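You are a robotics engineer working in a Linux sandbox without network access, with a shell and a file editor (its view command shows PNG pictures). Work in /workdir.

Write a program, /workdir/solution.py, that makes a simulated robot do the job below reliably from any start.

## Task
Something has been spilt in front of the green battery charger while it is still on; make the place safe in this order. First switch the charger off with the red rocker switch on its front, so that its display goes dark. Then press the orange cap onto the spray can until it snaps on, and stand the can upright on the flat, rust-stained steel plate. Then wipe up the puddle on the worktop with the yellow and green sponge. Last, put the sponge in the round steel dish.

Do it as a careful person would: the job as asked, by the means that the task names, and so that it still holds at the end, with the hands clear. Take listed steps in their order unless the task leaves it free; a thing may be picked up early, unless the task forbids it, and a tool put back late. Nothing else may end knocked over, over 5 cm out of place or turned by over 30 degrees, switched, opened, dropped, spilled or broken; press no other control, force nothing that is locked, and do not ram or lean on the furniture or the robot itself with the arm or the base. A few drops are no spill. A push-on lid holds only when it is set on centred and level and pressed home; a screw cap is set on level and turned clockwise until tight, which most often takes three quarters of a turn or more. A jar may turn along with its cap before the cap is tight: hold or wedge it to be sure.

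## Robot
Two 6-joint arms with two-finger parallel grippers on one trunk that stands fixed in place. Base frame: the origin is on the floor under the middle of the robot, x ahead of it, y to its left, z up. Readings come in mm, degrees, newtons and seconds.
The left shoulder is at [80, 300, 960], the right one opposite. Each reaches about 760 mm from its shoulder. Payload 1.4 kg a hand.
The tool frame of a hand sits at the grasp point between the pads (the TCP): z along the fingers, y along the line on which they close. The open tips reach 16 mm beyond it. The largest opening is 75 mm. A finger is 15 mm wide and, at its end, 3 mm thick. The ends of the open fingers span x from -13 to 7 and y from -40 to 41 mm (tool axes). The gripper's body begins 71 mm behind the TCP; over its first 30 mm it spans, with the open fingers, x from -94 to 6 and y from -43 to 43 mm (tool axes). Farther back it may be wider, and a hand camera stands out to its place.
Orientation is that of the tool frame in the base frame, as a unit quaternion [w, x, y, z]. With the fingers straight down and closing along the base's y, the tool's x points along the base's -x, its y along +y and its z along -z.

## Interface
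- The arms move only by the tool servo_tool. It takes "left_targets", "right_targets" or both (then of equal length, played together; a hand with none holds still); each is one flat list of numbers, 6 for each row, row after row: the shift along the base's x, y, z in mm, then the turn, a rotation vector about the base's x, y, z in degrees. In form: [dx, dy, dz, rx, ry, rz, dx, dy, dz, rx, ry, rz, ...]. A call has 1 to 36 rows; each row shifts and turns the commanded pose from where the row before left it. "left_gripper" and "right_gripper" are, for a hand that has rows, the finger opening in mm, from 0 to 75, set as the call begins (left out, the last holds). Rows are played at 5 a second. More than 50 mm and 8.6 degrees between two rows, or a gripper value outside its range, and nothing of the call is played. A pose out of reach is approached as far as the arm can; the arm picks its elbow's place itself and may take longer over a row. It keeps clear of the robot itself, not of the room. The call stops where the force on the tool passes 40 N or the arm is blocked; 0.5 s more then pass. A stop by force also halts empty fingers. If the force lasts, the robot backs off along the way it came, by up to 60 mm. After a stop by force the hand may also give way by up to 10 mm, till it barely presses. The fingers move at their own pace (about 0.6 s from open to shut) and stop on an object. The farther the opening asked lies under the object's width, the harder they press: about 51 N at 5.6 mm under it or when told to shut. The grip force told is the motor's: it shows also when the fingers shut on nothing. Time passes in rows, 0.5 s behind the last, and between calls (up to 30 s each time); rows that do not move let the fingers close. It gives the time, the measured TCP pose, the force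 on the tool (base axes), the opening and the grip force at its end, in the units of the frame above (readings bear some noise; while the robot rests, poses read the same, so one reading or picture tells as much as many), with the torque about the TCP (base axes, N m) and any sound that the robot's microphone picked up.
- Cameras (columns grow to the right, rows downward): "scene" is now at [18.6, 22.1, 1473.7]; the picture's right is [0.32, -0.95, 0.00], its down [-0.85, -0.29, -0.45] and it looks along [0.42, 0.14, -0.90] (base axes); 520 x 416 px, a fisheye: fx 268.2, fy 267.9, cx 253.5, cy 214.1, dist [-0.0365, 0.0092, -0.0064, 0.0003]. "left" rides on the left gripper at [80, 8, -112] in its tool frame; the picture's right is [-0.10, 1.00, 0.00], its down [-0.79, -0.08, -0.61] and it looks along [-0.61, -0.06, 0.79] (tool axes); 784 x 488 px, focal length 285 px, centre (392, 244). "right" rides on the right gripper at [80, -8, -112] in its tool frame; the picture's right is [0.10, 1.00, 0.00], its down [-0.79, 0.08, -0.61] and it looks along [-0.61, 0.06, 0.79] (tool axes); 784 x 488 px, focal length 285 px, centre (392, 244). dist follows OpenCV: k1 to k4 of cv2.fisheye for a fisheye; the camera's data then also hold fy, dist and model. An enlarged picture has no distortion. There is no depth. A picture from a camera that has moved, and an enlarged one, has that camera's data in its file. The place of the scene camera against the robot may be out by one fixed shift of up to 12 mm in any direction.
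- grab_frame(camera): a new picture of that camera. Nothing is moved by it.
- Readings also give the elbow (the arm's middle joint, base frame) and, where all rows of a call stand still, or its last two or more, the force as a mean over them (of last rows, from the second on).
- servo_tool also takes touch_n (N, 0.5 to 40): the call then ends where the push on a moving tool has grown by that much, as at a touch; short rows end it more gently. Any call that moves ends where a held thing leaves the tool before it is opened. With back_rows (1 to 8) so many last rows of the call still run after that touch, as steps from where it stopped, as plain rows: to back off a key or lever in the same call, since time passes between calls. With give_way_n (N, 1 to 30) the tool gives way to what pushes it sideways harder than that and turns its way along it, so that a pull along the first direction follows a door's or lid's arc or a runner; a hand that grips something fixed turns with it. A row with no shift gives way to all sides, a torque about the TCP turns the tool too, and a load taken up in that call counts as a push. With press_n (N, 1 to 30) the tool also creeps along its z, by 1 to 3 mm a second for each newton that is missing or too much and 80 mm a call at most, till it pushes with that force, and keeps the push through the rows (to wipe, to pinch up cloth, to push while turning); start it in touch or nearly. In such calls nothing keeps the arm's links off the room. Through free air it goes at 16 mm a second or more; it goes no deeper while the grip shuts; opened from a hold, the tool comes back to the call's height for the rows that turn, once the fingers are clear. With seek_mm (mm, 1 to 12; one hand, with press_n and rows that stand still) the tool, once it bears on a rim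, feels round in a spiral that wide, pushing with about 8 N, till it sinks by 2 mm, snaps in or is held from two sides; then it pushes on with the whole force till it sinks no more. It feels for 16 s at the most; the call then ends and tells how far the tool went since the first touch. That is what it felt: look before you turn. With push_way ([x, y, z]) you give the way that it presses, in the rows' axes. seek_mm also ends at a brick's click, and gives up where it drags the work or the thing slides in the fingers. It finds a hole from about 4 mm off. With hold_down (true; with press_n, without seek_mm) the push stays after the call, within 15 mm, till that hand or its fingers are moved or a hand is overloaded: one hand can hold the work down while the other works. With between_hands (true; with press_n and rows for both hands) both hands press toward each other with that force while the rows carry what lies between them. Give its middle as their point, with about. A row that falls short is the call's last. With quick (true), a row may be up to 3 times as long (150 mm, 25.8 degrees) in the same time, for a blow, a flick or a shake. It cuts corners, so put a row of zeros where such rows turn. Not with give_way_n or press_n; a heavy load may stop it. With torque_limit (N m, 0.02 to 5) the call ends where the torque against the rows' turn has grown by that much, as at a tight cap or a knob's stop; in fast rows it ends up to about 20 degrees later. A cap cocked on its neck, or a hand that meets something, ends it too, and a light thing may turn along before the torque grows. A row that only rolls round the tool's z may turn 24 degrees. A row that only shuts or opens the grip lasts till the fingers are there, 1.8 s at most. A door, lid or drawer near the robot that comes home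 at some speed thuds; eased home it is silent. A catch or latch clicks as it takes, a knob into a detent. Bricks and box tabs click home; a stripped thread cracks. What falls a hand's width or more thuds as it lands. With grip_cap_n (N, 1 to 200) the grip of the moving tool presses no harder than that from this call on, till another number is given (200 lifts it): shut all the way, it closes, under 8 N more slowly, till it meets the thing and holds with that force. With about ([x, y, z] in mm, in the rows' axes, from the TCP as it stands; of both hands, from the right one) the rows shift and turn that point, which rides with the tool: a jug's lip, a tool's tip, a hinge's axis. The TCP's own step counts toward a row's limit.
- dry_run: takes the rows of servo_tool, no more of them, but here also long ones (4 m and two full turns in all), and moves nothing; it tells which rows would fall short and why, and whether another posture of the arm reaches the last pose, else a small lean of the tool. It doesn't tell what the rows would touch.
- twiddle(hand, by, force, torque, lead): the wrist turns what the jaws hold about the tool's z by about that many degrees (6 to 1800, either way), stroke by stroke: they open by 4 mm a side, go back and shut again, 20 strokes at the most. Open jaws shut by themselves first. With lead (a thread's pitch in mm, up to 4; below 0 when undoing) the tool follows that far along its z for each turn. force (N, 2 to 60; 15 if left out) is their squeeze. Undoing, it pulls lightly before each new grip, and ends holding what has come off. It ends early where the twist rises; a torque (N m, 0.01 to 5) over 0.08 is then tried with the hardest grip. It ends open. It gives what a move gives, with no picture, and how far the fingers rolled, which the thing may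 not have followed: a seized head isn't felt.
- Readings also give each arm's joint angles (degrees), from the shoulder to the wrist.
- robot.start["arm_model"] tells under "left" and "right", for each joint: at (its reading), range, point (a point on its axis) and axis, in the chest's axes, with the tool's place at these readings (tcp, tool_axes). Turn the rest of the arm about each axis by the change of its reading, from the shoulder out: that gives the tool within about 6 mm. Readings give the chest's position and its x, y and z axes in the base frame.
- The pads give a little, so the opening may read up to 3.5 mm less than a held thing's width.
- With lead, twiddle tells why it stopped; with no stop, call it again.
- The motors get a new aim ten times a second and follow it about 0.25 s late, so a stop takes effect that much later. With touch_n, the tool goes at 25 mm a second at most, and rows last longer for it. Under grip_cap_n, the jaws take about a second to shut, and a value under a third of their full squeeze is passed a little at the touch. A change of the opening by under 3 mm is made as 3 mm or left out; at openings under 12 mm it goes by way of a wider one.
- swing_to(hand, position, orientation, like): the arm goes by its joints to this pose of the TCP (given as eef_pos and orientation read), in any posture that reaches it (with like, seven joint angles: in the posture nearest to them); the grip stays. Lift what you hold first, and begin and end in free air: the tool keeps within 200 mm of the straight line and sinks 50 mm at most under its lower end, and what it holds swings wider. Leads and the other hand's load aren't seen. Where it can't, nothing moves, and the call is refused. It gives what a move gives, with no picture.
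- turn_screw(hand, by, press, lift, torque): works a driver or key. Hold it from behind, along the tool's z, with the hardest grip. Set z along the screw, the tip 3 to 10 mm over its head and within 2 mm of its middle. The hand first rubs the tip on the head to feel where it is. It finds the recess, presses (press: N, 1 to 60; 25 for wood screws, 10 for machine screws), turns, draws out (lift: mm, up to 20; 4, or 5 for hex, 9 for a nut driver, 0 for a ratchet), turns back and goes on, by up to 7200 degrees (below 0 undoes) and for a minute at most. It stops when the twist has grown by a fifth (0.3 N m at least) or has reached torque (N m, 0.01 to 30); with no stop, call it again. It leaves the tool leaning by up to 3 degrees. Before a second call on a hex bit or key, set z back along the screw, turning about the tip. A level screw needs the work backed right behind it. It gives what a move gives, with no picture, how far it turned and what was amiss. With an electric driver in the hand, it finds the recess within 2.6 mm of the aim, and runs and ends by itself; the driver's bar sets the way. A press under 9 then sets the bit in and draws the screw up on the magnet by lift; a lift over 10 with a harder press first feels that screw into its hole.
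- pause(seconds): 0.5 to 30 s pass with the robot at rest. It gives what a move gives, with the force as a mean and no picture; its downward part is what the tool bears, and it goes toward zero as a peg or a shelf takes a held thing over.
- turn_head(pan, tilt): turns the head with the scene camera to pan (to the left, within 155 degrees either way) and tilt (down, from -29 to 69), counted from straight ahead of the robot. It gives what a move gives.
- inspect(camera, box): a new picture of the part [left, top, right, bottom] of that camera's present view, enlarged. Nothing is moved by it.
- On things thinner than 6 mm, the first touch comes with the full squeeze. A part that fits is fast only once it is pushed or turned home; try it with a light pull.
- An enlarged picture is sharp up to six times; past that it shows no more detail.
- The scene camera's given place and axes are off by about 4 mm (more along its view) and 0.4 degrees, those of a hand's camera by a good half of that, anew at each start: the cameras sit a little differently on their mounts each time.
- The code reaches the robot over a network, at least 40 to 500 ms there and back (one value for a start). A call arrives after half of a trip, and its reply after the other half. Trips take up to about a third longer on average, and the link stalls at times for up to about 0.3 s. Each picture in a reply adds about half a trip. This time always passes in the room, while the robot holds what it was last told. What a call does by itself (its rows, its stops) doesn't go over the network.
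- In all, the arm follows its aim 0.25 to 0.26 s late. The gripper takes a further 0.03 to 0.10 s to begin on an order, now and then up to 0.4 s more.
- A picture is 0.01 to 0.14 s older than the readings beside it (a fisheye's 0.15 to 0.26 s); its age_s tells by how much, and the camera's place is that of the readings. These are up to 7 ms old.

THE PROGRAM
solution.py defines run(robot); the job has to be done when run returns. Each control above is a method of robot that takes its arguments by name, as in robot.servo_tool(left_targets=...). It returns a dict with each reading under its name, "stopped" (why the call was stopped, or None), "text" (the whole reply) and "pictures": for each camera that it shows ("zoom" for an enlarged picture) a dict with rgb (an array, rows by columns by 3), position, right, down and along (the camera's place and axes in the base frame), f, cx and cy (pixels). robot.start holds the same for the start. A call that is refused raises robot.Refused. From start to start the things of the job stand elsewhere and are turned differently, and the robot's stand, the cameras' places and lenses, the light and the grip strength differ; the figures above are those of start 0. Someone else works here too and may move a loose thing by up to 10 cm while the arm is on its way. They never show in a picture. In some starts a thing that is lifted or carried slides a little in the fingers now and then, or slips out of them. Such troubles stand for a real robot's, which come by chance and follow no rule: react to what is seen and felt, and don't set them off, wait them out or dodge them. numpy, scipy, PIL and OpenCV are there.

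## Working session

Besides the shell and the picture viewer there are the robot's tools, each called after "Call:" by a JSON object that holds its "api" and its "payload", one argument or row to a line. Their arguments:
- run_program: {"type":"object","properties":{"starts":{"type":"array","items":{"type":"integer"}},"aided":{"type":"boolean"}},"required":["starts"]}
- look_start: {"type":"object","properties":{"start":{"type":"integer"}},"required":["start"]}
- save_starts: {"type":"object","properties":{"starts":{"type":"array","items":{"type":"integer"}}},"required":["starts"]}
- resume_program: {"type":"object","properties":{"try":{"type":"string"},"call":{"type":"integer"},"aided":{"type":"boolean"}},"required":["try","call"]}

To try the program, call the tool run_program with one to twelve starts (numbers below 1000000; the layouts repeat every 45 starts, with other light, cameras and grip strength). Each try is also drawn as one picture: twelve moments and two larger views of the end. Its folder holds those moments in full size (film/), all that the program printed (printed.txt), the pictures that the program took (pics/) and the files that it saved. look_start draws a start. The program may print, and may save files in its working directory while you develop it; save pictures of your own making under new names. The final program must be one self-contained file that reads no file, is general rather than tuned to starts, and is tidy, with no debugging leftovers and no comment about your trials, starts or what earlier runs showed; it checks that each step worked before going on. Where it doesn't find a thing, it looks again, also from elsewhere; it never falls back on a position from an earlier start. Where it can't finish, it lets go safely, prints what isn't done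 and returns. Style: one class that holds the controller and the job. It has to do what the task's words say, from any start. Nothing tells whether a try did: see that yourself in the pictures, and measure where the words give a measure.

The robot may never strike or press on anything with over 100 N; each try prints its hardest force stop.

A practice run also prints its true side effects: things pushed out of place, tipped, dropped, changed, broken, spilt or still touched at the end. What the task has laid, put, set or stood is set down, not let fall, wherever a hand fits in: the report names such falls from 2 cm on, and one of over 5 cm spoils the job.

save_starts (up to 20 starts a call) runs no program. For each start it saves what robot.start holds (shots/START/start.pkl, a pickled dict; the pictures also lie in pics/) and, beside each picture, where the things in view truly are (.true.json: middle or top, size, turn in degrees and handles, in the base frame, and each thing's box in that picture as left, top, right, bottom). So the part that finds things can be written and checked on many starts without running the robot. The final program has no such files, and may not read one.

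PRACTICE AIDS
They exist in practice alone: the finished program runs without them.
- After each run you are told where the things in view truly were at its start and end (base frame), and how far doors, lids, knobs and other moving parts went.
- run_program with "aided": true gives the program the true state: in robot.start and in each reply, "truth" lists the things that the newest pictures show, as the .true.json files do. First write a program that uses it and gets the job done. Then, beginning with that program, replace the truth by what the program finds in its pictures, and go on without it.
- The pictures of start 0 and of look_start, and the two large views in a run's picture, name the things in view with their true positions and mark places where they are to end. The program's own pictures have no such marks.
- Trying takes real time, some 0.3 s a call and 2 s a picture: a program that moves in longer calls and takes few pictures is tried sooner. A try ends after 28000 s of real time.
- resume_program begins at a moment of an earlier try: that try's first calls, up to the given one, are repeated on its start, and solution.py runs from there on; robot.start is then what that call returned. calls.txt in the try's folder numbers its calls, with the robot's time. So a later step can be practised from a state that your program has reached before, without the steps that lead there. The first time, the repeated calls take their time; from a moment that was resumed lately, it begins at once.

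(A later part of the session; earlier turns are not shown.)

```bash
cd /workdir; cat dev/p0_head.py dev/p1_geom.py dev/p2_vis.py
```

```text
import contextlib
import re

import cv2
import numpy as np
from scipy.ndimage import uniform_filter1d
from scipy.spatial.transform import Rotation

UP = np.array([0.0, 0.0, 1.0])
SIDE = {"left": 1.0, "right": -1.0}

# From the wrist to the shoulder: N m per radian, and the degrees by which friction makes a joint trail.
JOINT_STIFFNESS = np.array([10, 10, 10, 80, 80, 80])
JOINT_LAG = np.array([0.25, 0.3, 0.45, 0.45, 0.4, 0.18])
BIAS_LIMIT = np.array([16, 16, 20, 3, 3, 3])

# The things' sizes in mm; heights count from the worktop.
WORKTOP = 910.0
CAP_RADIUS, CAP_HEIGHT, CAP_GRIP, CAP_SEAT = 32.0, 45.5, 29.0, 130.5
CAN_RADIUS, CAN_HEIGHT, BAND_TOP = 32.1, 162.0, 126.0
CAN_GRIP, CAN_LIFT, CAN_WEIGHT = 114.0, 27.0, 1.8
CHARGER_SIZE, ROCKER_PLACE = (150.0, 220.0, 132.0), np.array([-85.0, -60.0, 69.0])
PLATE_SIZE = (150.0, 110.0, 12.0)
SPONGE_SIZE, SPONGE_SEAM, SPONGE_GRIP = (94.0, 64.0, 32.0), 25.0, 21.0
DISH_RADIUS, DISH_HEIGHT, DISH_FLOOR = 74.0, 42.0, 14.0

# Hue, its spread and the least saturation of each colour.
COLOURS = {"orange": (22, 12, 0.5), "red": (-2, 16, 0.4), "teal": (168, 26, 0.18),
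           "green": (132, 42, 0.055), "yellow": (51, 16, 0.33), "wood": (29, 16, 0.45),
           "rust": (6, 20, 0.18), "steel": (225, 70, 0.035), "glow": (-10, 22, 0.15)}

# ---------------------------------------------------------------- geometry

def unit(v):
    v = np.asarray(v, float)
    return v / np.maximum(np.linalg.norm(v, axis=-1, keepdims=True), 1e-9)


def turn(vector):
    """Rotation matrix of a rotation vector in degrees."""
    return Rotation.from_rotvec(vector, degrees=True).as_matrix()


def turn_between(old, new):
    """Rotation vector, in degrees, that takes one set of axes to another."""
    return Rotation.from_matrix(new @ old.T).as_rotvec(degrees=True)


def step_between(old, new):
    """The shift and the turn from one pose to another, as one row."""
    return np.r_[new[0] - old[0], turn_between(old[1], new[1])]


def swing(old, new):
    """The least rotation that takes one direction to another."""
    axis = np.cross(unit(old), unit(new))
    return turn(unit(axis) * np.degrees(np.arctan2(np.linalg.norm(axis), unit(old) @ unit(new))))


def heading(v):
    return float(np.degrees(np.arctan2(v[1], v[0])))


def level(angle):
    """Horizontal unit vector with this heading."""
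    return np.array([np.cos(np.radians(angle)), np.sin(np.radians(angle)), 0.0])


def wrap(angle, period=360.0):
    return (angle + period / 2) % period - period / 2


def apart(a, b):
    """Horizontal distance."""
    return float(np.hypot(a[0] - b[0], a[1] - b[1]))


def tool_axes(bearing, lean, roll=0.0):
    """Tool frame whose fingers lean out of straight down towards a bearing."""
    return turn([0, 0, bearing]) @ turn([0, -lean, 0]) @ np.diag([-1.0, 1, -1]) @ turn([0, 0, roll])


def ring(radius, height, count=48):
    angle = np.arange(count) * 2 * np.pi / count
    return np.c_[radius * np.cos(angle), radius * np.sin(angle), np.full(count, float(height))]


def rounded_rectangle(length, width, corner, height):
    arc = ring(corner, height, 24)
    middle = np.sign(ring(1, 0, 24) @ turn([0, 0, 1]).T) * [length / 2 - corner, width / 2 - corner, 0]
    return arc + middle


def grid(*ranges):
    return np.stack(np.meshgrid(*ranges, indexing="ij"), -1).reshape(-1, len(ranges)).astype(float)


# ---------------------------------------------------------------- pictures

def project(pic, points):
    """Pixels of base frame points, in a plain or a fisheye picture."""
    seen = (np.asarray(points, float) - pic["position"]) @ np.array([pic["right"], pic["down"], pic["along"]]).T
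    scale = 1 / np.maximum(seen[..., 2], 1.0)
    if pic.get("model") == "fisheye":
        across = np.maximum(np.hypot(seen[..., 0], seen[..., 1]), 1e-9)
        angle = np.arctan2(across, seen[..., 2])
        scale = angle * np.polyval([*pic["dist"][::-1], 1.0], angle ** 2) / across
    return seen[..., :2] * scale[..., None] * [pic["f"], pic.get("fy", pic["f"])] + [pic["cx"] - 0.5, pic["cy"] - 0.5]


def rays(pic, pixels):
    flat = (np.asarray(pixels, float) - [pic["cx"] - 0.5, pic["cy"] - 0.5]) / pic["f"]
    return unit(flat @ np.array([pic["right"], pic["down"]]) + pic["along"])


def at_height(pic, pixels, height):
    """Where the rays of these pixels meet a level plane."""
    way = rays(pic, pixels)
    return pic["position"] + way * ((height - pic["position"][2]) / way[..., 2:])


def carried(pic, rotation, shift):
    """The same picture, with its camera's pose told in another frame."""
    return dict(pic, position=rotation @ pic["position"] + shift,
                **{way: rotation @ pic[way] for way in ("right", "down", "along")})


def sample(image, pixels):
    """Image values at fractional pixels; zero outside the picture."""
    flat = np.float32(pixels).reshape(-1, 2)
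    padded = np.vstack([flat, np.zeros((-len(flat) % 512, 2), np.float32)]).reshape(-1, 512, 2)
    values = cv2.remap(image, padded, None, cv2.INTER_LINEAR).reshape(-1, *image.shape[2:])
    return values[:len(flat)].reshape(*np.shape(pixels)[:-1], *image.shape[2:])


def in_picture(pic, pixels, margin=0.0):
    size = np.array(pic["rgb"].shape[1::-1])
    return np.all((pixels >= margin) & (pixels <= size - 1 - margin), -1)


def develop(pic):
    """Adds a white-balanced image and soft masks of the job's colours to a picture."""
    image = cv2.GaussianBlur(np.float32(pic["rgb"]) / 255, (0, 0), 0.9)
    top, bottom = image.max(2), image.min(2)
    pale = (top - bottom < 0.2 * top) & (top > 0.35) & (top < 0.97)
    if pale.mean() > 0.03:
        white = np.median(image[pale], 0)
        image = image * np.float32(white.mean() / white)
    hue, saturation, value = cv2.split(cv2.cvtColor(image, cv2.COLOR_RGB2HSV))
    masks = {}
    for name, (middle, spread, least) in COLOURS.items():
        masks[name] = np.float32(np.clip((spread - np.abs(wrap(hue - middle))) / (0.3 * spread), 0, 1)
                                 * np.clip((saturation - least) / min(least, 0.12), 0, 1) * np.clip((value - 0.06) / 0.06, 0, 1))
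    masks["sponge"] = np.minimum(masks["green"] + masks["yellow"], 1)
    masks["rust"] *= np.clip((0.62 - saturation) / 0.08, 0, 1)
    masks["plate"] = np.minimum(masks["steel"] * (saturation < 0.3) + masks["rust"], 1) * np.clip((value - 0.15) / 0.1, 0, 1)
    masks["glow"] *= np.clip((value - 0.45) / 0.1, 0, 1)
    masks["red"] = np.maximum(masks["red"], masks["glow"])
    return dict(pic, image=image, value=value, saturation=saturation, **masks)


def blobs(mask, least):
    """Pixel lists of the patches of a soft mask, the largest first."""
    count, labels, stats, _ = cv2.connectedComponentsWithStats(np.uint8(mask > 0.5))
    order = sorted(range(1, count), key=lambda k: -stats[k, cv2.CC_STAT_AREA])
    return [np.argwhere(labels == k)[:, ::-1] for k in order if stats[k, cv2.CC_STAT_AREA] >= least]


def edge_points(pic, line, colour, middle, spacing=1.5):
    """Evenly spaced points on a 3D polyline, with picture normals that point away from a middle."""
    along = np.r_[0, np.cumsum(np.linalg.norm(np.diff(project(pic, line), axis=0), axis=1))]
    step = spacing * pic["f"] / np.linalg.norm(line[0] - pic["position"])
    marks = np.arange(step / 2, max(along[-1], step), step)
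    points, ahead = (np.stack([np.interp(marks + d, along, line[:, k]) for k in range(3)], 1) for d in (0, 0.01))
    pixels = project(pic, points)
    normals = unit(project(pic, ahead) - pixels) @ [[0, 1], [-1, 0]]
    normals *= np.sign(np.sum(normals * (pixels - project(pic, middle))))
    return points, normals, colour


def hull_edge(pic, points, colour):
    corners = cv2.convexHull(np.float32(project(pic, points)), returnPoints=False)[:, 0]
    return edge_points(pic, points[np.r_[corners, corners[0]]], colour, points.mean(0))


def cap_outline(pic, place, axes):
    return [hull_edge(pic, place + CAP_SHAPE @ axes.T, "orange")]


def rocker_outline(pic, place, axes):
    return [hull_edge(pic, place + ROCKER_SHAPE @ axes.T, "red")]


def charger_outline(pic, place, axes):
    return [hull_edge(pic, place + CHARGER_SHAPE @ axes.T, "teal")]


def plate_outline(pic, place, axes):
    return [hull_edge(pic, place + PLATE_SHAPE @ axes.T, "plate")]


def sponge_outline(pic, place, axes):
    return [hull_edge(pic, place + SPONGE_SHAPE @ axes.T, "sponge"),
            hull_edge(pic, place + SPONGE_SHAPE[SPONGE_SHAPE[:, 2] >= SPONGE_SEAM] @ axes.T, "green")]


def can_outline(pic, place, axes):
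    """The upper edge of the label's orange band and the can's flanks."""
    eye = (pic["position"] - place) @ axes
    facing, half = heading(eye), np.degrees(np.arccos(CAN_RADIUS / max(np.hypot(eye[0], eye[1]), 40)))

    def edge(angles, heights, colour, inner):
        line = np.array([CAN_RADIUS * level(facing + a) + h * UP for a, h in np.broadcast(angles, heights)])
        return edge_points(pic, place + line @ axes.T, colour, place + axes @ (CAN_RADIUS * level(facing) + inner * UP))

    parts = [edge(np.linspace(-0.8, 0.8, 25) * half, BAND_TOP, "orange", 60)]
    for side in (-half, half):
        parts.append(edge(side, [BAND_TOP - 2, BAND_TOP - 11], "orange", BAND_TOP - 6))
        parts.append(edge(side, [BAND_TOP - 13, 6], None, 60))
    return parts


def capped_can_outline(pic, place, axes):
    """The can with its cap's lower edge, seen from near, and with the cap's top and sides, seen from afar."""
    (points, normals, colour), *parts = can_outline(pic, place, axes)
    if apart(pic["position"], place) < 330:
        parts += [(points, normals, colour), (points + (CAP_SEAT - BAND_TOP) * axes[:, 2], -normals, colour)]
    if apart(pic["position"], place) > 218:
        points, normals, colour = cap_outline(pic, place + CAP_SEAT * axes[:, 2], axes)[0]
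        upper = (points - place) @ axes[:, 2] > CAP_SEAT + 2
        parts.append((points[upper], normals[upper], colour))
    return parts


def best_shift(pic, parts, shifts, gap):
    """The shift that best puts each edge on a contrast, with its colour, if it has one, inside it only."""
    score, window = np.zeros(len(shifts)), (int(gap) | 1,) * 2
    for points, normals, colour in parts:
        layer = cv2.blur(pic[colour or "value"], window)
        pixels, step = project(pic, points[::2] + shifts[:, None]), gap * normals[::2]
        if colour:
            gain = sample(layer, pixels - step) - sample(layer, pixels + step)
        else:
            gain = 0.12 * np.minimum(np.abs(sample(layer, pixels - step / 2) - sample(layer, pixels + step / 2)) / 0.15, 1)
        score += np.sum(gain * in_picture(pic, pixels, gap), 1)
    return shifts[np.argmax(score)]


def find_edges(pic, points, normals, colour, reach):
    """How far along each normal the picture's edge lies, in pixels, and how sure that is."""
    offsets = np.arange(-np.ceil(reach) - 4, np.ceil(reach) + 5)
    pixels = project(pic, points)[:, None] + offsets[:, None] * normals[:, None]
    strip = sample(pic["image"], pixels)
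    change = strip[:, 2:] - strip[:, :-2]
    if colour in ("orange", "red"):
        change = 1.5 * change - 1.25 * change.mean(2, keepdims=True)
    contrast = np.linalg.norm(change, axis=2) / (0.25 + strip[:, 1:-1].max(2))
    before, peak, after = contrast[:, 2:-4], contrast[:, 3:-3], contrast[:, 4:-2]
    score = np.minimum(peak / 0.08, 1 + peak) * ((peak >= before) & (peak > after) & (peak > 0.025))
    if colour:
        mask = sample(pic[colour], pixels)
        score = score * np.clip(mask[:, :-8] - mask[:, 8:], 0, 1)
    score = score * np.exp(-0.5 * (offsets[4:-4] / reach) ** 2) * in_picture(pic, pixels[:, 4:-4], 4)
    best = np.arange(len(points)), np.argmax(score, 1)
    fine = 0.5 * (before[best] - after[best]) / np.minimum(before[best] - 2 * peak[best] + after[best], -1e-6)
    return offsets[4:-4][best[1]] + np.clip(fine, -1, 1), np.minimum(score[best], 1) * (1 if colour else 0.2)


def fit(pic, outline, place, axes, shifts, slack):
    """Fits a thing's outline to a picture, beginning with the best of some shifts.

    slack tells how free each of its three shifts (mm) and turns (degrees) is. An edge without
    a colour counts by its direction only, as print that runs along it may be taken for it.
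    Gives the place, the axes and the share of the coloured edges that the picture bears out.
    """
    pixel = pic["f"] / np.linalg.norm(place - pic["position"])
    place = place + best_shift(pic, outline(pic, place, axes), shifts, 2.5 * pixel)
    moved, share = np.zeros(6), 0.0
    for millimetres in (5, 5, 4, 3, 2, 1.5, 1, 1):
        reach = max(millimetres * pixel, 2.5)
        parts = outline(pic, place, axes)
        points, normals = (np.vstack([part[k] for part in parts]) for k in (0, 1))
        misses, sure = (np.hstack(column) for column in zip(*(find_edges(pic, *part, reach) for part in parts)))
        pixels = project(pic, points)
        nudges = [*np.eye(3), *(np.radians(np.cross(axis, points - place)) for axis in np.eye(3))]
        slopes = np.stack([np.sum((project(pic, points + 0.1 * n) - pixels) * normals, 1) / 0.1 for n in nudges], 1)
        plain = np.repeat(np.diag([part[2] is None for part in parts]), [len(part[0]) for part in parts], 0)
        slopes, prior = np.c_[slopes, pixel * plain], np.diag(1 / np.square([*slack, *[2] * len(parts)]))
        step = np.zeros(len(prior))
        for _ in range(4):
            weights = sure / (1 + ((misses - slopes @ step) / (0.35 * reach)) ** 2) ** 2 / (0.6 * pixel) ** 2
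            step = np.linalg.solve(slopes.T @ (weights[:, None] * slopes) + prior,
                                   slopes.T @ (weights * misses) - prior[:, :6] @ moved)
        place, axes, moved = place + step[:3], turn(step[3:6]) @ axes, moved + step[:6]
        share = np.mean(((np.abs(misses - slopes @ step) < max(pixel, 1.5)) & (sure > 0.15))[~plain.any(1)])
    return place, axes, float(share)
```

```bash
cd /workdir; cat dev/p3_shapes.py dev/p4_arm.py dev/p5_find.py
```

```text
CAP_SHAPE = np.vstack([ring(CAP_RADIUS, 0, 72)] + [
    ring(CAP_RADIUS - 4.6 + 4.6 * np.cos(a), CAP_HEIGHT - 4.6 + 4.6 * np.sin(a), 72) for a in np.radians([0, 30, 60, 90])])
ROCKER_SHAPE = np.vstack([rounded_rectangle(34, 22, 2, depth)[:, ::-1] for depth in (0, 7)])
CHARGER_SHAPE = np.vstack([rounded_rectangle(CHARGER_SIZE[0] - 2 * inset, CHARGER_SIZE[1] - 2 * inset, 7 - inset, height)
                           for inset, height in ((2, 6), (0, 10), (0, CHARGER_SIZE[2] - 5), (4, CHARGER_SIZE[2]))])
PLATE_SHAPE = np.vstack([rounded_rectangle(*PLATE_SIZE[:2], 1, height) for height in (0, PLATE_SIZE[2])])
SPONGE_SHAPE = np.vstack([rounded_rectangle(SPONGE_SIZE[0] - 2 * inset, SPONGE_SIZE[1] - 2 * inset, 8.3 - inset, height)
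                          for inset, height in ((1.8, 0), (0, 1.8), (0, SPONGE_SEAM), (0, 30.4), (1.8, 32.2))])
CAN_SHAPE = np.vstack([ring(CAN_RADIUS, height, 72) for height in np.linspace(0, CAP_SEAT + CAP_HEIGHT, 5)])
DIGITS = ROCKER_PLACE + grid([9], np.arange(60, 132, 2), np.arange(-12, 13, 2))

# ---------------------------------------------------------------- reach and clearance

def arm_foot(hand):
    return np.array([60.0, 300.0 * SIDE[hand], 960.0])


def arm_posture(hand, places, axes):
    """Wrist, wrist pitch joint and elbow for tool poses, and the room left to the joints' limits."""
    foot = arm_foot(hand)
    wrist = places + axes @ [-44.0, 0.0, -166.4]
    out = unit((wrist - foot) * [1, 1, 0])
    across, fingers = np.cross(UP, out), axes[..., 2]
    sideways = np.sum(fingers * across, -1, keepdims=True)
    link = unit(fingers - sideways * across)
    pitch_joint, shoulder = wrist - 74 * link, foot + 20 * out
    ahead, above = np.sum((pitch_joint - shoulder) * out, -1), pitch_joint[..., 2] - foot[2]
    span = np.hypot(ahead, above)
    upper = np.arctan2(ahead, above) - np.arccos(np.clip((264 ** 2 + span ** 2 - 252.2 ** 2) / (528 * span), -1, 1))
    elbow = shoulder + 264 * (out * np.sin(upper)[..., None] + UP * np.cos(upper)[..., None])
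    forearm = pitch_joint - elbow
    bend = wrap(np.degrees(np.arctan2(np.sum(link * out, -1), link[..., 2])
                           - np.arctan2(np.sum(forearm * out, -1), forearm[..., 2])) - 13.76)
    roll = np.degrees(np.arccos(np.clip(np.sum(np.cross(across, link) * axes[..., 0], -1), -1, 1)))
    room = np.min([516 - span, span - 150, 2 * (88 - np.abs(bend)), 2 * (118 - roll),
                   2 * (80 - np.degrees(np.arcsin(np.abs(sideways[..., 0]).clip(0, 1))))], 0)
    return wrist, pitch_joint, elbow, np.minimum(room, np.linalg.norm((places - foot)[..., :2], axis=-1) - 245)


def arm_joints(hand, place, axes):
    """A point on each joint's axis and the axes, from the wrist to the shoulder."""
    wrist, pitch_joint, elbow, _ = arm_posture(hand, place, axes)
    out = unit((wrist - arm_foot(hand)) * [1, 1, 0])
    across = np.cross(UP, out)
    return (np.array([wrist, wrist, pitch_joint, elbow, arm_foot(hand) + 20 * out, arm_foot(hand)]),
            np.array([axes[:, 2], np.cross(across, unit(wrist - pitch_joint)), across, across, across, UP]))


def joint_turns(hand, old, new):
    """About how many degrees each joint turns between two near poses."""
    pivots, lines = arm_joints(hand, *old)
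    rates = np.c_[np.radians(np.cross(lines, old[0] - pivots)), lines]
    return np.linalg.lstsq(rates.T, step_between(old, new), rcond=1e-3)[0]


def aim_for(hand, place, axes, force, senses):
    """The pose to command so that the soft joints, turning in these senses, hold a pose while it exerts a force."""
    pivots, lines = arm_joints(hand, place, axes)
    torques = np.sum(np.cross(place - pivots, force) * lines, 1) / 1000
    for pivot, line, lead in zip(pivots, lines, np.degrees(torques / JOINT_STIFFNESS) + senses * JOINT_LAG):
        place, axes = pivot + turn(lead * line) @ (place - pivot), turn(lead * line) @ axes
    return place, axes


def hand_spheres(hand, opening):
    """Rows of x, y, z and radius, in tool axes, that cover the fingers, the body and the camera."""
    spheres = []
    for z, back, thick in ((13, -3, 3), (0, -13, 4), (-15, -21, 8), (-30, -33, 13), (-45, -52, 18), (-60, -88, 22)):
        for x in np.linspace(back + thick / 2, 6 - thick / 2, 2 + int(-back / 25)):
            spheres += [(x, side * (opening + thick) / 2, z, thick / 2) for side in (-1, 1)]
    spheres += [(x, y, z, 10) for x in (-84, -57, -31, -4) for y in (-34, -11, 11, 34) for z in (-80, -95)]
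    spheres += [(-44, 0, -125, 36), (-44, 0, -166, 46), (83, 8 * SIDE[hand], -116, 16)]
    spheres += [(x, 5 * SIDE[hand], -122, 7) for x in (0, 15, 30, 45, 60)]
    return np.array(spheres, float)


def solid(middle, height, radius=0.0, size=(0.0, 0.0), yaw=0.0):
    """An upright obstacle on the worktop: a rectangle widened all round by a radius."""
    return np.array([middle[0], middle[1], 0.0]), turn([0, 0, yaw]), np.array(size) / 2, radius, WORKTOP + height


def distance_to(obstacle, points):
    middle, axes, half, radius, top = obstacle
    outside = np.abs(((points - middle) @ axes)[..., :2]) - half
    flat = np.linalg.norm(np.maximum(outside, 0), axis=-1) + np.minimum(outside.max(-1), 0) - radius
    above = points[..., 2] - top
    return np.hypot(np.maximum(flat, 0), np.maximum(above, 0)) + np.minimum(np.maximum(flat, above), 0)


def in_sight(eye, points, obstacles, margin):
    """Which points no obstacle hides from an eye."""
    free, ways = np.ones(points.shape[:-1], bool), unit(eye - points)
    for obstacle in obstacles:
        near = free & (distance_to(obstacle, points) < 300)
        for length in range(0, 280, 10):
            free[near] = distance_to(obstacle, points[near] + length * ways[near]) > margin
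            near &= free
    return free


def clearance(hand, places, axes, spheres, obstacles):
    """For each tool pose, the least gap of the hand and the forearm to the obstacles."""
    wrist, pitch_joint, elbow, _ = arm_posture(hand, places, axes)
    links = [pitch_joint + share * (elbow - pitch_joint) for share in (0, 0.2, 0.4, 0.6)] + [(wrist + pitch_joint) / 2]
    points = np.concatenate([places[:, None] + spheres[:, :3] @ axes.swapaxes(1, 2), np.stack(links, 1)], 1)
    radii = np.r_[spheres[:, 3], np.full(len(links), 42.0)]
    return np.min([np.min(distance_to(obstacle, points) - radii, 1) for obstacle in obstacles], 0)


def between(start, goal, count):
    """Poses on the straight way from one pose to another, the first left out."""
    share = np.arange(1, count + 1)[:, None] / count
    return start[0] + share * (goal[0] - start[0]), turn(share * turn_between(start[1], goal[1])) @ start[1]


def solids_of(name, place, yaw):
    """The obstacles that stand for a thing."""
    shapes = {"charger": [(CHARGER_SIZE[2] + 3, 0, CHARGER_SIZE[:2]), (174, 8, (0, 120))],
              "can": [(140, 33), (CAN_HEIGHT, 18)], "cap": [(CAP_HEIGHT, 33)],
              "capped can": [(CAP_SEAT + CAP_HEIGHT, 33)],
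              "plate": [(PLATE_SIZE[2], 0, PLATE_SIZE[:2])], "sponge": [(SPONGE_SIZE[2], 8, np.array(SPONGE_SIZE[:2]) - 16)],
              "dish": [(DISH_HEIGHT, DISH_RADIUS + 1)]}
    return [solid(place, *shape, yaw=yaw) for shape in shapes.get(name, [])]


def parking(hand):
    return np.array([240.0, 520 * SIDE[hand], 1110.0]), tool_axes(50 * SIDE[hand], 55)

# ---------------------------------------------------------------- finding things from above

def pixels_for(pic, area):
    """How many pixels an area in square mm covers at the worktop's distance."""
    return area * (pic["f"] / 850) ** 2


def in_work_area(points):
    return (points[..., 0] > 330) & (points[..., 0] < 900) & (np.abs(points[..., 1]) < 620)


def standing(pic, colour, area, height):
    """For each patch of a colour in the work area, its points put at a height over the worktop."""
    patches = [at_height(pic, blob, WORKTOP + height) - height * UP for blob in blobs(pic[colour], pixels_for(pic, area))]
    return [patch for patch in patches if in_work_area(patch.mean(0))][:6]


def fit_standing(pic, outline, place, yaw=0.0, span=20, turns=0.01):
    steps = np.arange(-span, span + 1, 2.5)
    found, axes, share = fit(pic, outline, place, turn([0, 0, yaw]), grid(steps, steps, [0]), (20, 20, 3, 0.01, 0.01, turns))
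    return at_height(pic, project(pic, found), place[2]), axes, share * (abs(found[2] - place[2]) < 35)


def coverage(pic, colour, points):
    return float(np.mean(sample(pic[colour], project(pic, points))))


def best_of(fits, least):
    """The best borne out of some fits that lie in the work area, if it is good enough."""
    return max((found for found in fits if found[2] >= least and in_work_area(found[0])),
               key=lambda found: found[2], default=None)


def spot_cap(pic, outline=cap_outline, height=0.0):
    fits = [fit_standing(pic, outline, patch.mean(0)) for patch in standing(pic, "orange", 1200, height + CAP_HEIGHT / 2)]
    return best_of([found for found in fits if coverage(pic, "orange", found[0] + height * UP + 0.9 * CAP_SHAPE) > 0.8], 0.6)


def spot_capped_can(pic):
    return spot_cap(pic, capped_can_outline, CAP_SEAT)


def spot_can(pic):
    fits = []
    for patch in standing(pic, "orange", 120, BAND_TOP - 8):
        back = unit((patch.mean(0) - pic["position"]) * [1, 1, 0])
        found = fit_standing(pic, can_outline, patch.mean(0) + 20 * back, span=30)
        front = found[0] - CAN_RADIUS * back
        dome, belly = (np.linspace(*ends, 12)[:, None] * UP + front for ends in ((134, 150), (30, 85)))
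        if coverage(pic, "orange", dome) < 0.3 and coverage(pic, "orange", belly) < 0.5:
            fits.append(found)
    return best_of(fits, 0.5)


def spot_charger(pic):
    fits = [fit_standing(pic, charger_outline, np.median(patch, 0), span=40, turns=15)
            for patch in standing(pic, "teal", 5000, CHARGER_SIZE[2])]
    return best_of(fits, 0.25)


def spot_sponge(pic):
    fits = []
    for patch in standing(pic, "green", 1500, SPONGE_SIZE[2]):
        middle, size, angle = cv2.minAreaRect(np.float32(patch[:, :2]))
        fits.append(fit_standing(pic, sponge_outline, np.array([*middle, WORKTOP]), angle + 90 * (size[1] > size[0]), turns=15))
    return best_of(fits, 0.55)


def from_above(pic, layer, height, cell):
    """A layer of the picture as a map of a level plane, and the map's points."""
    ahead, aside = np.arange(330, 900, cell), np.arange(-640, 640, cell)
    points = grid(ahead, aside, [WORKTOP + height]).reshape(len(ahead), len(aside), 3)
    pixels = project(pic, points)
    return sample(pic[layer], pixels), points, in_picture(pic, pixels, 3)


def spot_plate(pic):
    """The plate is the rectangle of its size that is best filled with steel and rust, with none round it."""
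    metal, points, _ = from_above(pic, "plate", PLATE_SIZE[2], 3.0)
    rust = cv2.morphologyEx(from_above(pic, "rust", PLATE_SIZE[2], 3.0)[0], cv2.MORPH_OPEN, np.ones((3, 3)))
    stained = np.minimum(cv2.blur(rust, (33, 33)) / 0.04, 1)
    cells, guesses = 3 * grid(np.arange(-37, 38), np.arange(-37, 38), [0]), []
    for yaw in range(-90, 90, 6):
        beyond = np.max(np.abs(cells @ turn([0, 0, yaw]))[:, :2] - np.array(PLATE_SIZE[:2]) / 2, 1).reshape(75, 75)
        border, margin = (beyond < 0) & (beyond > -25), (beyond > 3) & (beyond < 18)
        votes = stained * cv2.filter2D(metal, -1, np.float32(border / border.sum() - margin / margin.sum()))
        best = np.unravel_index(np.argmax(votes), votes.shape)
        guesses.append((float(votes[best]), yaw, points[best] - PLATE_SIZE[2] * UP))
    vote, yaw, place = max(guesses, key=lambda guess: guess[0])
    place, axes, share = fit_standing(pic, plate_outline, place, yaw, span=5, turns=5)
    return best_of([(place, axes, (vote + share) / 2)], 0.35)


def circle_votes(pic, radius, height):
    """For each point of the worktop, the share of a circle over it along which there is an edge."""
    value, points, seen = from_above(pic, "value", height, 1.5)
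    seen = np.uint8(seen & (from_above(pic, "sponge", height, 1.5)[0] < 0.5))
    slope = [cv2.Sobel(np.log(value + 0.05), cv2.CV_32F, *way) / 8 for way in ((0, 1), (1, 0))]
    strength = np.hypot(*slope) + 1e-6
    weight = np.minimum(strength / 0.04, 1) * cv2.erode(seen, np.ones((5, 5))) / strength ** 2
    x, y = np.mgrid[-55:56, -55:56] * 1.5
    rim = np.exp(-0.5 * ((np.hypot(x, y) - radius) / 1.5) ** 2) / np.maximum(x * x + y * y, 1)
    rim /= np.sum(rim * (x * x + y * y))
    pairs = (slope[0] ** 2 - slope[1] ** 2, x * x - y * y), (2 * slope[0] * slope[1], 2 * x * y)
    return sum(cv2.filter2D(np.float32(weight * a), -1, np.float32(rim * b), borderType=cv2.BORDER_CONSTANT)
               for a, b in pairs), points - height * UP


def spot_dish(pic):
    """The dish is the one place with edges all round the circles of its rim and its floor, and grey metal inside."""
    rim, points = circle_votes(pic, DISH_RADIUS, DISH_HEIGHT)
    votes = 0.55 * rim + 0.45 * circle_votes(pic, DISH_RADIUS - 8.5, DISH_FLOOR - 4)[0]
    best = np.unravel_index(np.argmax(rim * (votes > 0.9 * votes.max())), votes.shape)
    inside = points[best] + ring(30, DISH_HEIGHT)
    if coverage(pic, "saturation", inside) > 0.3 and coverage(pic, "sponge", inside) < 0.2:
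        return None
    return best_of([(points[best], np.eye(3), float(votes[best]))], 0.43)


def spot_edge(pic):
    """How far ahead the worktop begins: where the wooden front gives way to the pale top."""
    wood, points, seen = from_above(pic, "wood", 0, 2.0)
    wood = cv2.blur(wood, (1, 9))
    drop = (wood[:-10] - wood[10:]) * seen[:-10] * seen[10:] * (points[:-10, :, 0] < 600)
    drop = drop.sum(1) / max(seen.sum(1).max(), 1)
    return float(points[np.argmax(drop) + 5, 0, 0]) if drop.max() > 0.3 else None


def wet_points(pic, obstacles):
    """Points of the worktop that are bluer and darker than the dry top round them."""
    image, points, free = from_above(pic, "image", 0, 1.5)
    free[free] = in_sight(pic["position"], points[free], obstacles, 8)
    red, green, blue = np.log(cv2.blur(image, (3, 3)) + 0.02).transpose(2, 0, 1)
    free &= np.abs(green - np.median(green[free])) < 0.6
    tint = (green + blue) / 2 - red
    wet = np.float32(free & (tint - np.median(tint[free]) > 0.07) & (green - red - np.median((green - red)[free]) > 0.04))
    return [points[blob[:, 1], blob[:, 0]] for blob in blobs(cv2.morphologyEx(wet, cv2.MORPH_OPEN, np.ones((2, 2))), 8)]
```

```bash
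cd /workdir; sed -n 1,400p dev/p6_job.py
```

```text
# ---------------------------------------------------------------- the controller and the job

OUTLINES = {"cap": cap_outline, "can": can_outline, "capped can": capped_can_outline, "rocker": rocker_outline,
            "charger": charger_outline, "plate": plate_outline, "sponge": sponge_outline}
SPOTTERS = {"charger": spot_charger, "can": spot_can, "cap": spot_cap, "capped can": spot_capped_can,
            "plate": spot_plate, "sponge": spot_sponge, "dish": spot_dish}
LOADS = {"cap": CAP_SHAPE[::9], "capped can": CAN_SHAPE[::9], "sponge": SPONGE_SHAPE[::3]}
# By how many degrees a picture may put a thing's lean right, where its outline tells little of that.
TILT_SLACK = {"can": 1.0, "capped can": 0.4}
# The height of each thing's middle, and the radius of a ball that holds it.
BALLS = {"cap": (23, 42), "can": (85, 95), "capped can": (85, 95), "rocker": (0, 25), "charger": (66, 150),
         "plate": (6, 95), "sponge": (16, 60), "dish": (21, 80)}


class Job:
    """Makes the place safe. All poses are kept in the frame in which the scene camera sees the things."""

    def __init__(self, robot):
        self.robot, self.now = robot, robot.start
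        self.things, self.edge, self.puddle = {}, None, None
        self.head_view, self.mounts = None, {}
        self.heard, self.snapped = "", False
        self.dice = np.random.default_rng(0)
        self.load, self.held = dict.fromkeys(SIDE), dict.fromkeys(SIDE)
        self.aim = {hand: self.reading(hand) for hand in SIDE}
        self.force = {hand: np.zeros(3) for hand in SIDE}
        self.senses = {hand: np.zeros(6) for hand in SIDE}
        self.bias = {hand: np.zeros(6) for hand in SIDE}
        self.shift = {hand: np.zeros(3) for hand in SIDE}
        self.skew = {hand: np.eye(3) for hand in SIDE}

    # ------------------------------------------------------------ moving

    def reading(self, hand):
        """The tool's pose as the motors tell it."""
        w, x, y, z = self.now[hand + "_orientation"]
        return np.array(self.now[hand + "_eef_pos"], float), Rotation.from_quat([x, y, z, w]).as_matrix()

    def pose(self, hand):
        """The tool's pose, corrected by what its camera has seen."""
        place, axes = self.reading(hand)
        return place + self.shift[hand], self.skew[hand] @ axes

    def opening(self, hand):
        return self.now[hand + "_opening"]

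    def servo(self, hand, aims, **options):
        """Plays rows that lead the commanded pose through some poses, and keeps track of where that ends."""
        while aims:
            poses = [self.aim[hand]]
            for aim in aims:
                way = step_between(poses[-1], aim)
                poses += zip(*between(poses[-1], aim, int(max(np.linalg.norm(way[:3]) / 45, np.linalg.norm(way[3:]) / 8)) + 1))
            rows = np.array([step_between(*pair) for pair in zip(poses, poses[1:37])]).round(4)
            self.now = self.robot.servo_tool(**{hand + "_targets": rows.ravel().tolist()}, **options)
            self.heard += str(self.now.get("heard", ""))
            self.aim[hand], aims = poses[len(rows)], poses[len(rows) + 1:]
            short = re.search(r"out of reach.*?row (\d+).*?short by ([\d.]+) mm and ([\d.]+) deg", self.now["text"])
            if self.now["stopped"]:
                self.aim[hand] = self.reading(hand)
                lost = re.search(r"row (\d+).*left the tool", self.now["stopped"])
                if lost and self.gripping(hand):
                    aims = poses[int(lost[1]) + 1:]
                elif rows.any():
                    raise RuntimeError(f"the {hand} arm was stopped ({self.now['stopped']})")
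            elif short:
                row, (place, axes) = rows[int(short[1]) - 1], poses[int(short[1])]
                share = min((float(short[2]) + float(short[3])) / (np.linalg.norm(row.reshape(2, 3), axis=1).sum() + 0.1), 1)
                self.aim[hand] = place - share * row[:3], turn(-share * row[3:]) @ axes
                aims = poses[int(short[1]) + 1:]
                if float(short[2]) + float(short[3]) > 10:
                    raise RuntimeError(f"the {hand} arm does not reach so far")

    def grip(self, hand, opening):
        self.servo(hand, [self.aim[hand]] * 5, **{hand + "_gripper": opening})

    def follow(self, hand, path):
        """Leads the tool through poses, a row for each, exerting the force that goes with each."""
        old, aims, bias = self.reading(hand), [], self.bias[hand]
        for place, axes, force in path:
            new = place - self.shift[hand], self.skew[hand].T @ axes
            self.senses[hand] = np.clip(self.senses[hand] + joint_turns(hand, old, new) / 0.3, -1, 1)
            aims.append(aim_for(hand, new[0] + bias[:3], turn(bias[3:]) @ new[1], force, self.senses[hand]))
            old = new
        self.force[hand] = np.zeros(3)
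        self.servo(hand, aims)
        self.force[hand] = np.array(path[-1][2], float)

    def line(self, hand, start, goal, step):
        """The straight path between two poses, by so many mm a row."""
        way = step_between(start, goal)
        count = int(max(np.linalg.norm(way[:3]), 4.2 * np.linalg.norm(way[3:])) / step) + 1
        return [(*pose, self.force[hand]) for pose in zip(*between(start, goal, count))]

    def move(self, hand, place, axes=None, step=30.0):
        here = self.pose(hand)
        self.follow(hand, self.line(hand, here, (place, here[1] if axes is None else axes), step))

    def settle(self, hand, place, axes, way, within=1.8, step=15.0):
        """Comes to a pose along a direction; on a miss it comes again the same way, so that friction acts the same."""
        run_up, bias, short = (place - 14 * way, axes), self.bias[hand], 0.0
        for _ in range(4):
            path = self.line(hand, self.pose(hand), run_up, step)
            self.follow(hand, path + self.line(hand, run_up, (place, axes), 6))
            miss = step_between(self.pose(hand), (place, axes))
            if np.linalg.norm(miss[:3]) < within and np.linalg.norm(miss[3:]) < 0.6 * within:
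                return
            if short > 7 and miss[:3] @ way > max(0.65 * short, 7):
                self.bias[hand] = bias
                self.move(hand, place - (short + 14) * way, axes, step)
                raise RuntimeError(f"something is in the {hand} hand's way")
            short = miss[:3] @ way
            self.bias[hand] = np.clip(self.bias[hand] + 0.9 * miss, -BIAS_LIMIT, BIAS_LIMIT)
        if np.linalg.norm(miss[:3]) > within + 7:
            raise RuntimeError(f"the {hand} hand does not get to its place")

    def press(self, hand, way, depth, force):
        """Goes a few mm along a direction, builds up a force there without losing the pose, and eases off."""
        place, axes = self.pose(hand)
        path = [(place + d * way, axes, self.force[hand]) for d in np.linspace(0, depth, int(depth / 4) + 2)[1:]]
        shares = np.r_[np.arange(1, 13) / 12, 1, 1, 1, np.arange(8)[::-1] / 8]
        starts = np.where(np.arange(len(shares)) < 12, 1 - shares, 0)[:, None] * self.force[hand]
        self.heard = ""
        self.follow(hand, path + [(place + depth * way, axes, f) for f in starts + shares[:, None] * force * way])

    def obstacles(self, *left_out):
        found = {"worktop": [solid([self.edge + 500, 0], 0, size=(1000, 3000))]}
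        for name, (place, axes) in self.things.items():
            found[name] = solids_of(name, place, heading(axes[:, 0]))
        return [obstacle for name in found if name not in left_out for obstacle in found[name]]

    def spheres(self, hand):
        """Spheres in tool axes that cover the hand and what it holds."""
        spheres = hand_spheres(hand, self.opening(hand))
        if not self.load[hand]:
            return spheres
        points = self.held[hand][0] + LOADS[self.load[hand]] @ self.held[hand][1].T
        return np.vstack([spheres, np.c_[points, np.zeros(len(points))]])

    def room(self, hand, places, axes):
        return arm_posture(hand, places - self.shift[hand], axes)[3]

    def radial(self, hand, place):
        return heading(place - self.shift[hand] - arm_foot(hand))

    def eased(self, hand, place, axes):
        """A pose on the way to the work, turned as little as it takes to give the joints room."""
        turns = grid(np.arange(0, 21, 4), np.arange(-16, 17, 4)) @ np.array([level(self.radial(hand, place) - 90), UP])
        frames = turn(turns) @ axes
        gap = clearance(hand, np.tile(place, (len(frames), 1)), frames, self.spheres(hand), self.obstacles())
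        score = np.minimum(self.room(hand, place, frames), 16) + np.minimum(gap, 20) - 0.3 * np.linalg.norm(turns, axis=1)
        return place, frames[np.argmax(score)]

    def travel(self, hand, place, axes, step=30.0):
        """Goes to a pose by the two stops that keep the hand and its load best clear of everything and in reach."""
        ends, obstacles, spheres = (self.pose(hand), (place, axes)), self.obstacles(), self.spheres(hand)

        def stops(detour):
            return [(p + row[:3], turn(row[3:]) @ a) for (p, a), row in zip(ends, detour) if row.any()] + [ends[1]]

        def cost(detour):
            legs = list(zip([ends[0], *stops(detour)], stops(detour)))
            lengths = np.array([np.linalg.norm(step_between(*leg) * [1, 1, 1, 3, 3, 3]) for leg in legs])
            counts = np.int32(lengths / 15) + 1
            places, frames = (np.vstack(part) for part in zip(*(between(*leg, n) for leg, n in zip(legs, counts))))
            tight = np.maximum(40 - clearance(hand, places, frames, spheres, obstacles), 0) / 13
            short = np.maximum(14 - self.room(hand, places, frames), 0) / 4
            return 60 * len(legs) + np.repeat(lengths / counts, counts) @ (1 + tight ** 4 + short ** 4)

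        heights = np.array([end[0][2] for end in ends])
        detours = [np.zeros((2, 6))]
        for rise, back in grid([0, 30, 60, 100, 150, 200], [0, 50, 110]):
            shifts = np.outer(max(heights.max(), heights.min() + rise) - heights, UP)
            detours.append(np.c_[shifts - [back * unit(a[:, 2] * [1, 1, 0]) for _, a in ends], np.zeros((2, 3))])
        least, best = min(((cost(detour), detour) for detour in detours), key=lambda pair: pair[0])
        free = [1, 1, 1, 0, 0, 0.25] if self.load[hand] else [1, 1, 1, 0.25, 0.25, 0.25]
        for count, spread in enumerate(np.linspace(50, 10, 200)):
            detour = best.copy()
            detour[count % 2] += spread * self.dice.standard_normal(6) * free
            least, best = min((least, best), (cost(detour), detour), key=lambda pair: pair[0])
        for stop in stops(best):
            self.settle(hand, *stop, np.zeros(3), 9, step)

    def unfold(self):
        """Brings both hands up from in front of the bench and out of the scene camera's view."""
        x, y, z, w = Rotation.from_matrix(tool_axes(0, 20)).as_quat().tolist()
        for hand, side in SIDE.items():
            self.now = self.robot.swing_to(hand=hand, position=[270, 310 * side, 1000], orientation=[w, x, y, z],
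                                           like=[0, -23, 0, 119, 64, 90, 0])
            self.aim[hand] = self.reading(hand)
            self.move(hand, *parking(hand))

    def park(self, hand):
        """Takes the hand out of the scene camera's view, keeping what it holds upright."""
        (place, axes), here = parking(hand), self.pose(hand)
        if self.load[hand]:
            axes = turn([0, 0, heading(axes[:, 1]) - heading(here[1][:, 1])]) @ here[1]
        if apart(place, here[0]) > 40:
            self.travel(hand, place, axes)

    # ------------------------------------------------------------ seeing

    def turn_head(self, pan, tilt):
        self.now = self.robot.turn_head(pan=pan, tilt=tilt)
        self.head_view = self.robot.grab_frame(camera="scene")["pictures"]["scene"]

    def mount(self, hand):
        """A hand camera's whole view, in tool axes."""
        if hand not in self.mounts:
            place, axes = self.reading(hand)
            pic = self.robot.grab_frame(camera=hand)["pictures"][hand]
            self.mounts[hand] = carried(pic, axes.T, -axes.T @ place)
        return self.mounts[hand]

    def look(self, camera, middle, radius):
        """An enlarged picture of the ball round a point."""
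        if camera == "scene":
            view = self.head_view
        else:
            place, axes = self.pose(camera)
            view = carried(self.mount(camera), axes, place)
        way = unit(middle - view["position"])
        across = unit(np.cross(view["down"], way))
        rim = project(view, middle + ring(radius, 0) @ np.array([across, np.cross(way, across), way]))
        size = np.array(view["rgb"].shape[1::-1])
        low = np.clip(rim.min(0), 0, size - 40)
        box = [int(v) for v in (*low, *np.clip(rim.max(0), low + 40, size))]
        pic = self.robot.inspect(camera=camera, box=box)["pictures"]["zoom"]
        if camera != "scene":
            pic = carried(pic, self.skew[camera], place - self.skew[camera] @ self.reading(camera)[0])
        return develop(pic)

    def survey(self, *names):
        """Finds everything on the worktop anew; looks on, also from elsewhere, for the things named."""
        found = {}
        for pan, tilt in ((0, 45), (20, 35), (-20, 35)):
            self.turn_head(pan, tilt)
            for aside in (0, 340, -340):
                pic = self.look("scene", np.array([620, aside, WORKTOP + 40]), 260)
                self.edge = self.edge or spot_edge(pic)
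                for name, spot in SPOTTERS.items():
                    seen = spot(pic)
                    if seen and (name not in found or seen[2] > found[name][2]):
                        found[name] = seen
            if self.edge and all(name in found for name in names):
                break
        self.things = {name: seen[:2] for name, seen in found.items()}
        for name in names:
            if name not in found:
                raise RuntimeError(f"the {name} is not to be seen")
        if not self.edge:
            raise RuntimeError("the worktop's edge is not to be seen")

    def recheck(self, name):
        """Notes a thing's new place if the scene camera shows past the arm that it has been moved."""
        seen = SPOTTERS[name](self.look("scene", self.things[name][0], 260))
        if seen and seen[2] > 0.6 and apart(seen[0], self.things[name][0]) > 15:
            self.things[name] = seen[:2]

    def raised(self, name, height):
        """Puts right the place of a thing that stands so high over the worktop."""
        (place, axes), eye = self.things[name], self.head_view["position"]
        self.things[name] = place + (eye - place) * height / (eye[2] - place[2]), axes
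        return self.things[name][0]

    def measure(self, pic, name, place, axes, span, least=0.42, drop=0):
        """The pose of a thing in a hand camera's picture, sought within span mm of a guess and drop mm below it."""
        tilt = TILT_SLACK.get(name, 3) * (1 if span > 12 else 0.4)
        steps = np.linspace(-span, span, min(int(span), 36) + 1)
        depths = steps[::9] if span > 20 else [0]
        way = unit(place + BALLS[name][0] * axes[:, 2] - pic["position"])
        across = unit(np.cross(pic["down"], way))
        shifts = grid(steps, steps, depths) @ np.array([across, np.cross(way, across), way])
        shifts = np.vstack([shifts - lower * UP for lower in range(0, drop + 1, span)])
        place, axes, share = fit(pic, OUTLINES[name], place, axes, shifts, (20, 20, 20, tilt, tilt, 3))
        if share < least:
            raise RuntimeError(f"the {name} is not where it was")
        return place, axes

    def register(self, hand, name, seen):
        """Corrects the hand's pose so that a thing which its camera has seen is where it is known to stand."""
        tool = self.pose(hand)[0]
        fix = np.eye(3) if name == "rocker" else swing(seen[1][:, 2], UP)
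        self.skew[hand] = fix @ self.skew[hand]
        self.shift[hand] = self.shift[hand] + self.things[name][0] - tool - fix @ (seen[0] - tool)
        self.things[name] = self.things[name][0], fix @ seen[1] if name == "sponge" else self.things[name][1]

    def sight(self, hand, name, span):
        place, axes = self.things[name]
        pic = self.look(hand, place + BALLS[name][0] * UP, BALLS[name][1] + span)
        self.register(hand, name, self.measure(pic, name, place, axes, span))

    # ------------------------------------------------------------ holding

    def gripping(self, hand):
        return self.opening(hand) > 15 and self.now[hand + "_grip_force"] > 2

    def take_up(self, hand, name, opening):
        """Shuts the fingers on a thing."""
        self.grip(hand, opening)
        if not self.gripping(hand):
            raise RuntimeError(f"the fingers did not shut on the {name}")
        self.load[hand] = name
        self.note_held(hand, self.things.pop(name))

    def note_held(self, hand, pose):
        place, axes = self.pose(hand)
        self.held[hand] = axes.T @ (pose[0] - place), axes.T @ pose[1]

    def held_pose(self, hand):
        place, axes = self.pose(hand)
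        return place + axes @ self.held[hand][0], axes @ self.held[hand][1]

    def check_held(self, hand, pic=None):
        """Makes sure that the load is still there, and measures how it lies in the fingers where that shows."""
        name, (place, axes) = self.load[hand], self.held_pose(hand)
        if not self.gripping(hand):
            raise RuntimeError(f"the {name} has slipped out of the fingers")
        if name != "sponge":
            pic = pic or self.look(hand, place + BALLS[name][0] * axes[:, 2], BALLS[name][1] + 14)
            with contextlib.suppress(RuntimeError):
                self.note_held(hand, self.measure(pic, name, place, axes, 14, drop=56 * (name == "capped can")))

    def pose_for_held(self, hand, foot, yaw=0.0):
        """The tool's pose with which its load stands upright at a place, turned by so many degrees."""
        (place, axes), held = self.pose(hand), self.held_pose(hand)
        fix = turn([0, 0, yaw]) @ swing(held[1][:, 2], UP)
        return foot + fix @ (place - held[0]), fix @ axes

    def place_held(self, hand, foot, within, yaw=0.0):
        self.settle(hand, *self.pose_for_held(hand, foot, yaw), -UP, within, 12)

    def turn_outward(self, hand, place):
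        """The turn about the vertical that makes the fingers point away from the shoulder at a place."""
        return wrap(self.radial(hand, place) + 90 - heading(self.pose(hand)[1][:, 1]))

    def set_down(self, hand, foot):
        """Lowers the load until it bears on what is under it, lets it go and draws the hand away."""
        self.place_held(hand, foot + 10 * UP, 3.5)
        self.press(hand, -UP, 10, 2.5 if self.load[hand] == "capped can" else 1)
        self.release(hand)

    def release(self, hand):
        name, pose = self.load[hand], self.held_pose(hand)
        self.grip(hand, 75)
        self.load[hand], self.things[name] = None, pose
        place, axes = self.pose(hand)
        away = 50 * UP if name == "sponge" else -95 * unit(axes[:, 2] * [1, 1, 0])
        self.move(hand, place + away, step=12)

    def free_spots(self, near, radius, *left_out):
        """Dry places on the worktop with so much room round them, the nearest to a point first."""
        spots = grid(self.edge + np.arange(radius + 10, 240, 15), near[1] + np.arange(-150, 151, 15), [WORKTOP])
        gaps = [distance_to(obstacle, spots) for obstacle in self.obstacles("worktop", *left_out)]
        if self.puddle is not None:
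            gaps.append(np.linalg.norm(spots[:, None] - self.puddle[::10], axis=2).min(1))
        spots = spots[np.min(gaps, 0) > radius]
        return spots[np.argsort(np.linalg.norm((spots - near)[:, :2], axis=1))]

    # ------------------------------------------------------------ the charger

    def find_rocker(self):
        place, axes = self.things["charger"]
        place = place + axes @ ROCKER_PLACE
        steps = np.arange(-20, 21, 2.0)
        place, _, share = fit(self.look("scene", place, 70), rocker_outline, place, axes @ turn([0, 12, 0]),
                              grid([0], steps, steps) @ axes.T, (0.01, 20, 20, 0.01, 0.01, 0.01))
        if share < 0.4:
            raise RuntimeError("the rocker switch is not to be seen")
        self.things["rocker"] = place, axes @ turn([0, 12, 0])
        return place, axes

    def press_rocker(self, hand):
        """Presses the lower half of the rocker with the shut fingers until it clicks."""
        rocker, front = self.find_rocker()
        inward, spot = front[:, 0], rocker + front @ [-2, 0, -10]
        choices = grid(np.arange(-20, 51, 5), np.arange(50, 86, 5), np.arange(-100, 101, 20))
        axes = front @ np.array([tool_axes(*choice) for choice in choices])
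        fingers = axes[..., 2]
        stations = [spot + 4 * inward - 16 * fingers, spot - 10 * inward - 30 * fingers, spot - 76 * fingers]
        spheres, obstacles = hand_spheres(hand, 0), self.obstacles("charger")
        gap = np.min([clearance(hand, places, axes, spheres, obstacles) for places in stations], 0)
        room = np.minimum(self.room(hand, stations[0], axes), self.room(hand, spot - 136 * fingers, axes))
        seen = np.mean([in_sight(spot + axes @ [80, 0, -back], np.tile(rocker, (len(axes), 1)), obstacles, margin)
                        for back in (188, 248) for margin in (5, 15)], 0)
        score = np.minimum(gap, room).clip(None, 30) - 0.02 * np.abs(choices[:, 2]) - 8 * (1 - seen)
        score[fingers @ inward < 0.6] = 0
        if score.max() < 3:
            raise RuntimeError("there is no free way to the rocker switch")
        axes = axes[np.argmax(score)]
        touching = spot - 16 * axes[:, 2]
        self.grip(hand, 0)
        self.travel(hand, touching - 120 * axes[:, 2], axes)
        self.sight(hand, "rocker", 36)
        for dip, force in ((14, 8), (20, 10), (10, 11)):
            way = front @ turn([0, dip, 0])[:, 0]
            self.settle(hand, touching - 60 * axes[:, 2], axes, axes[:, 2], 4)
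            self.sight(hand, "rocker", 12)
            self.settle(hand, touching - 10 * way, axes, way)
```

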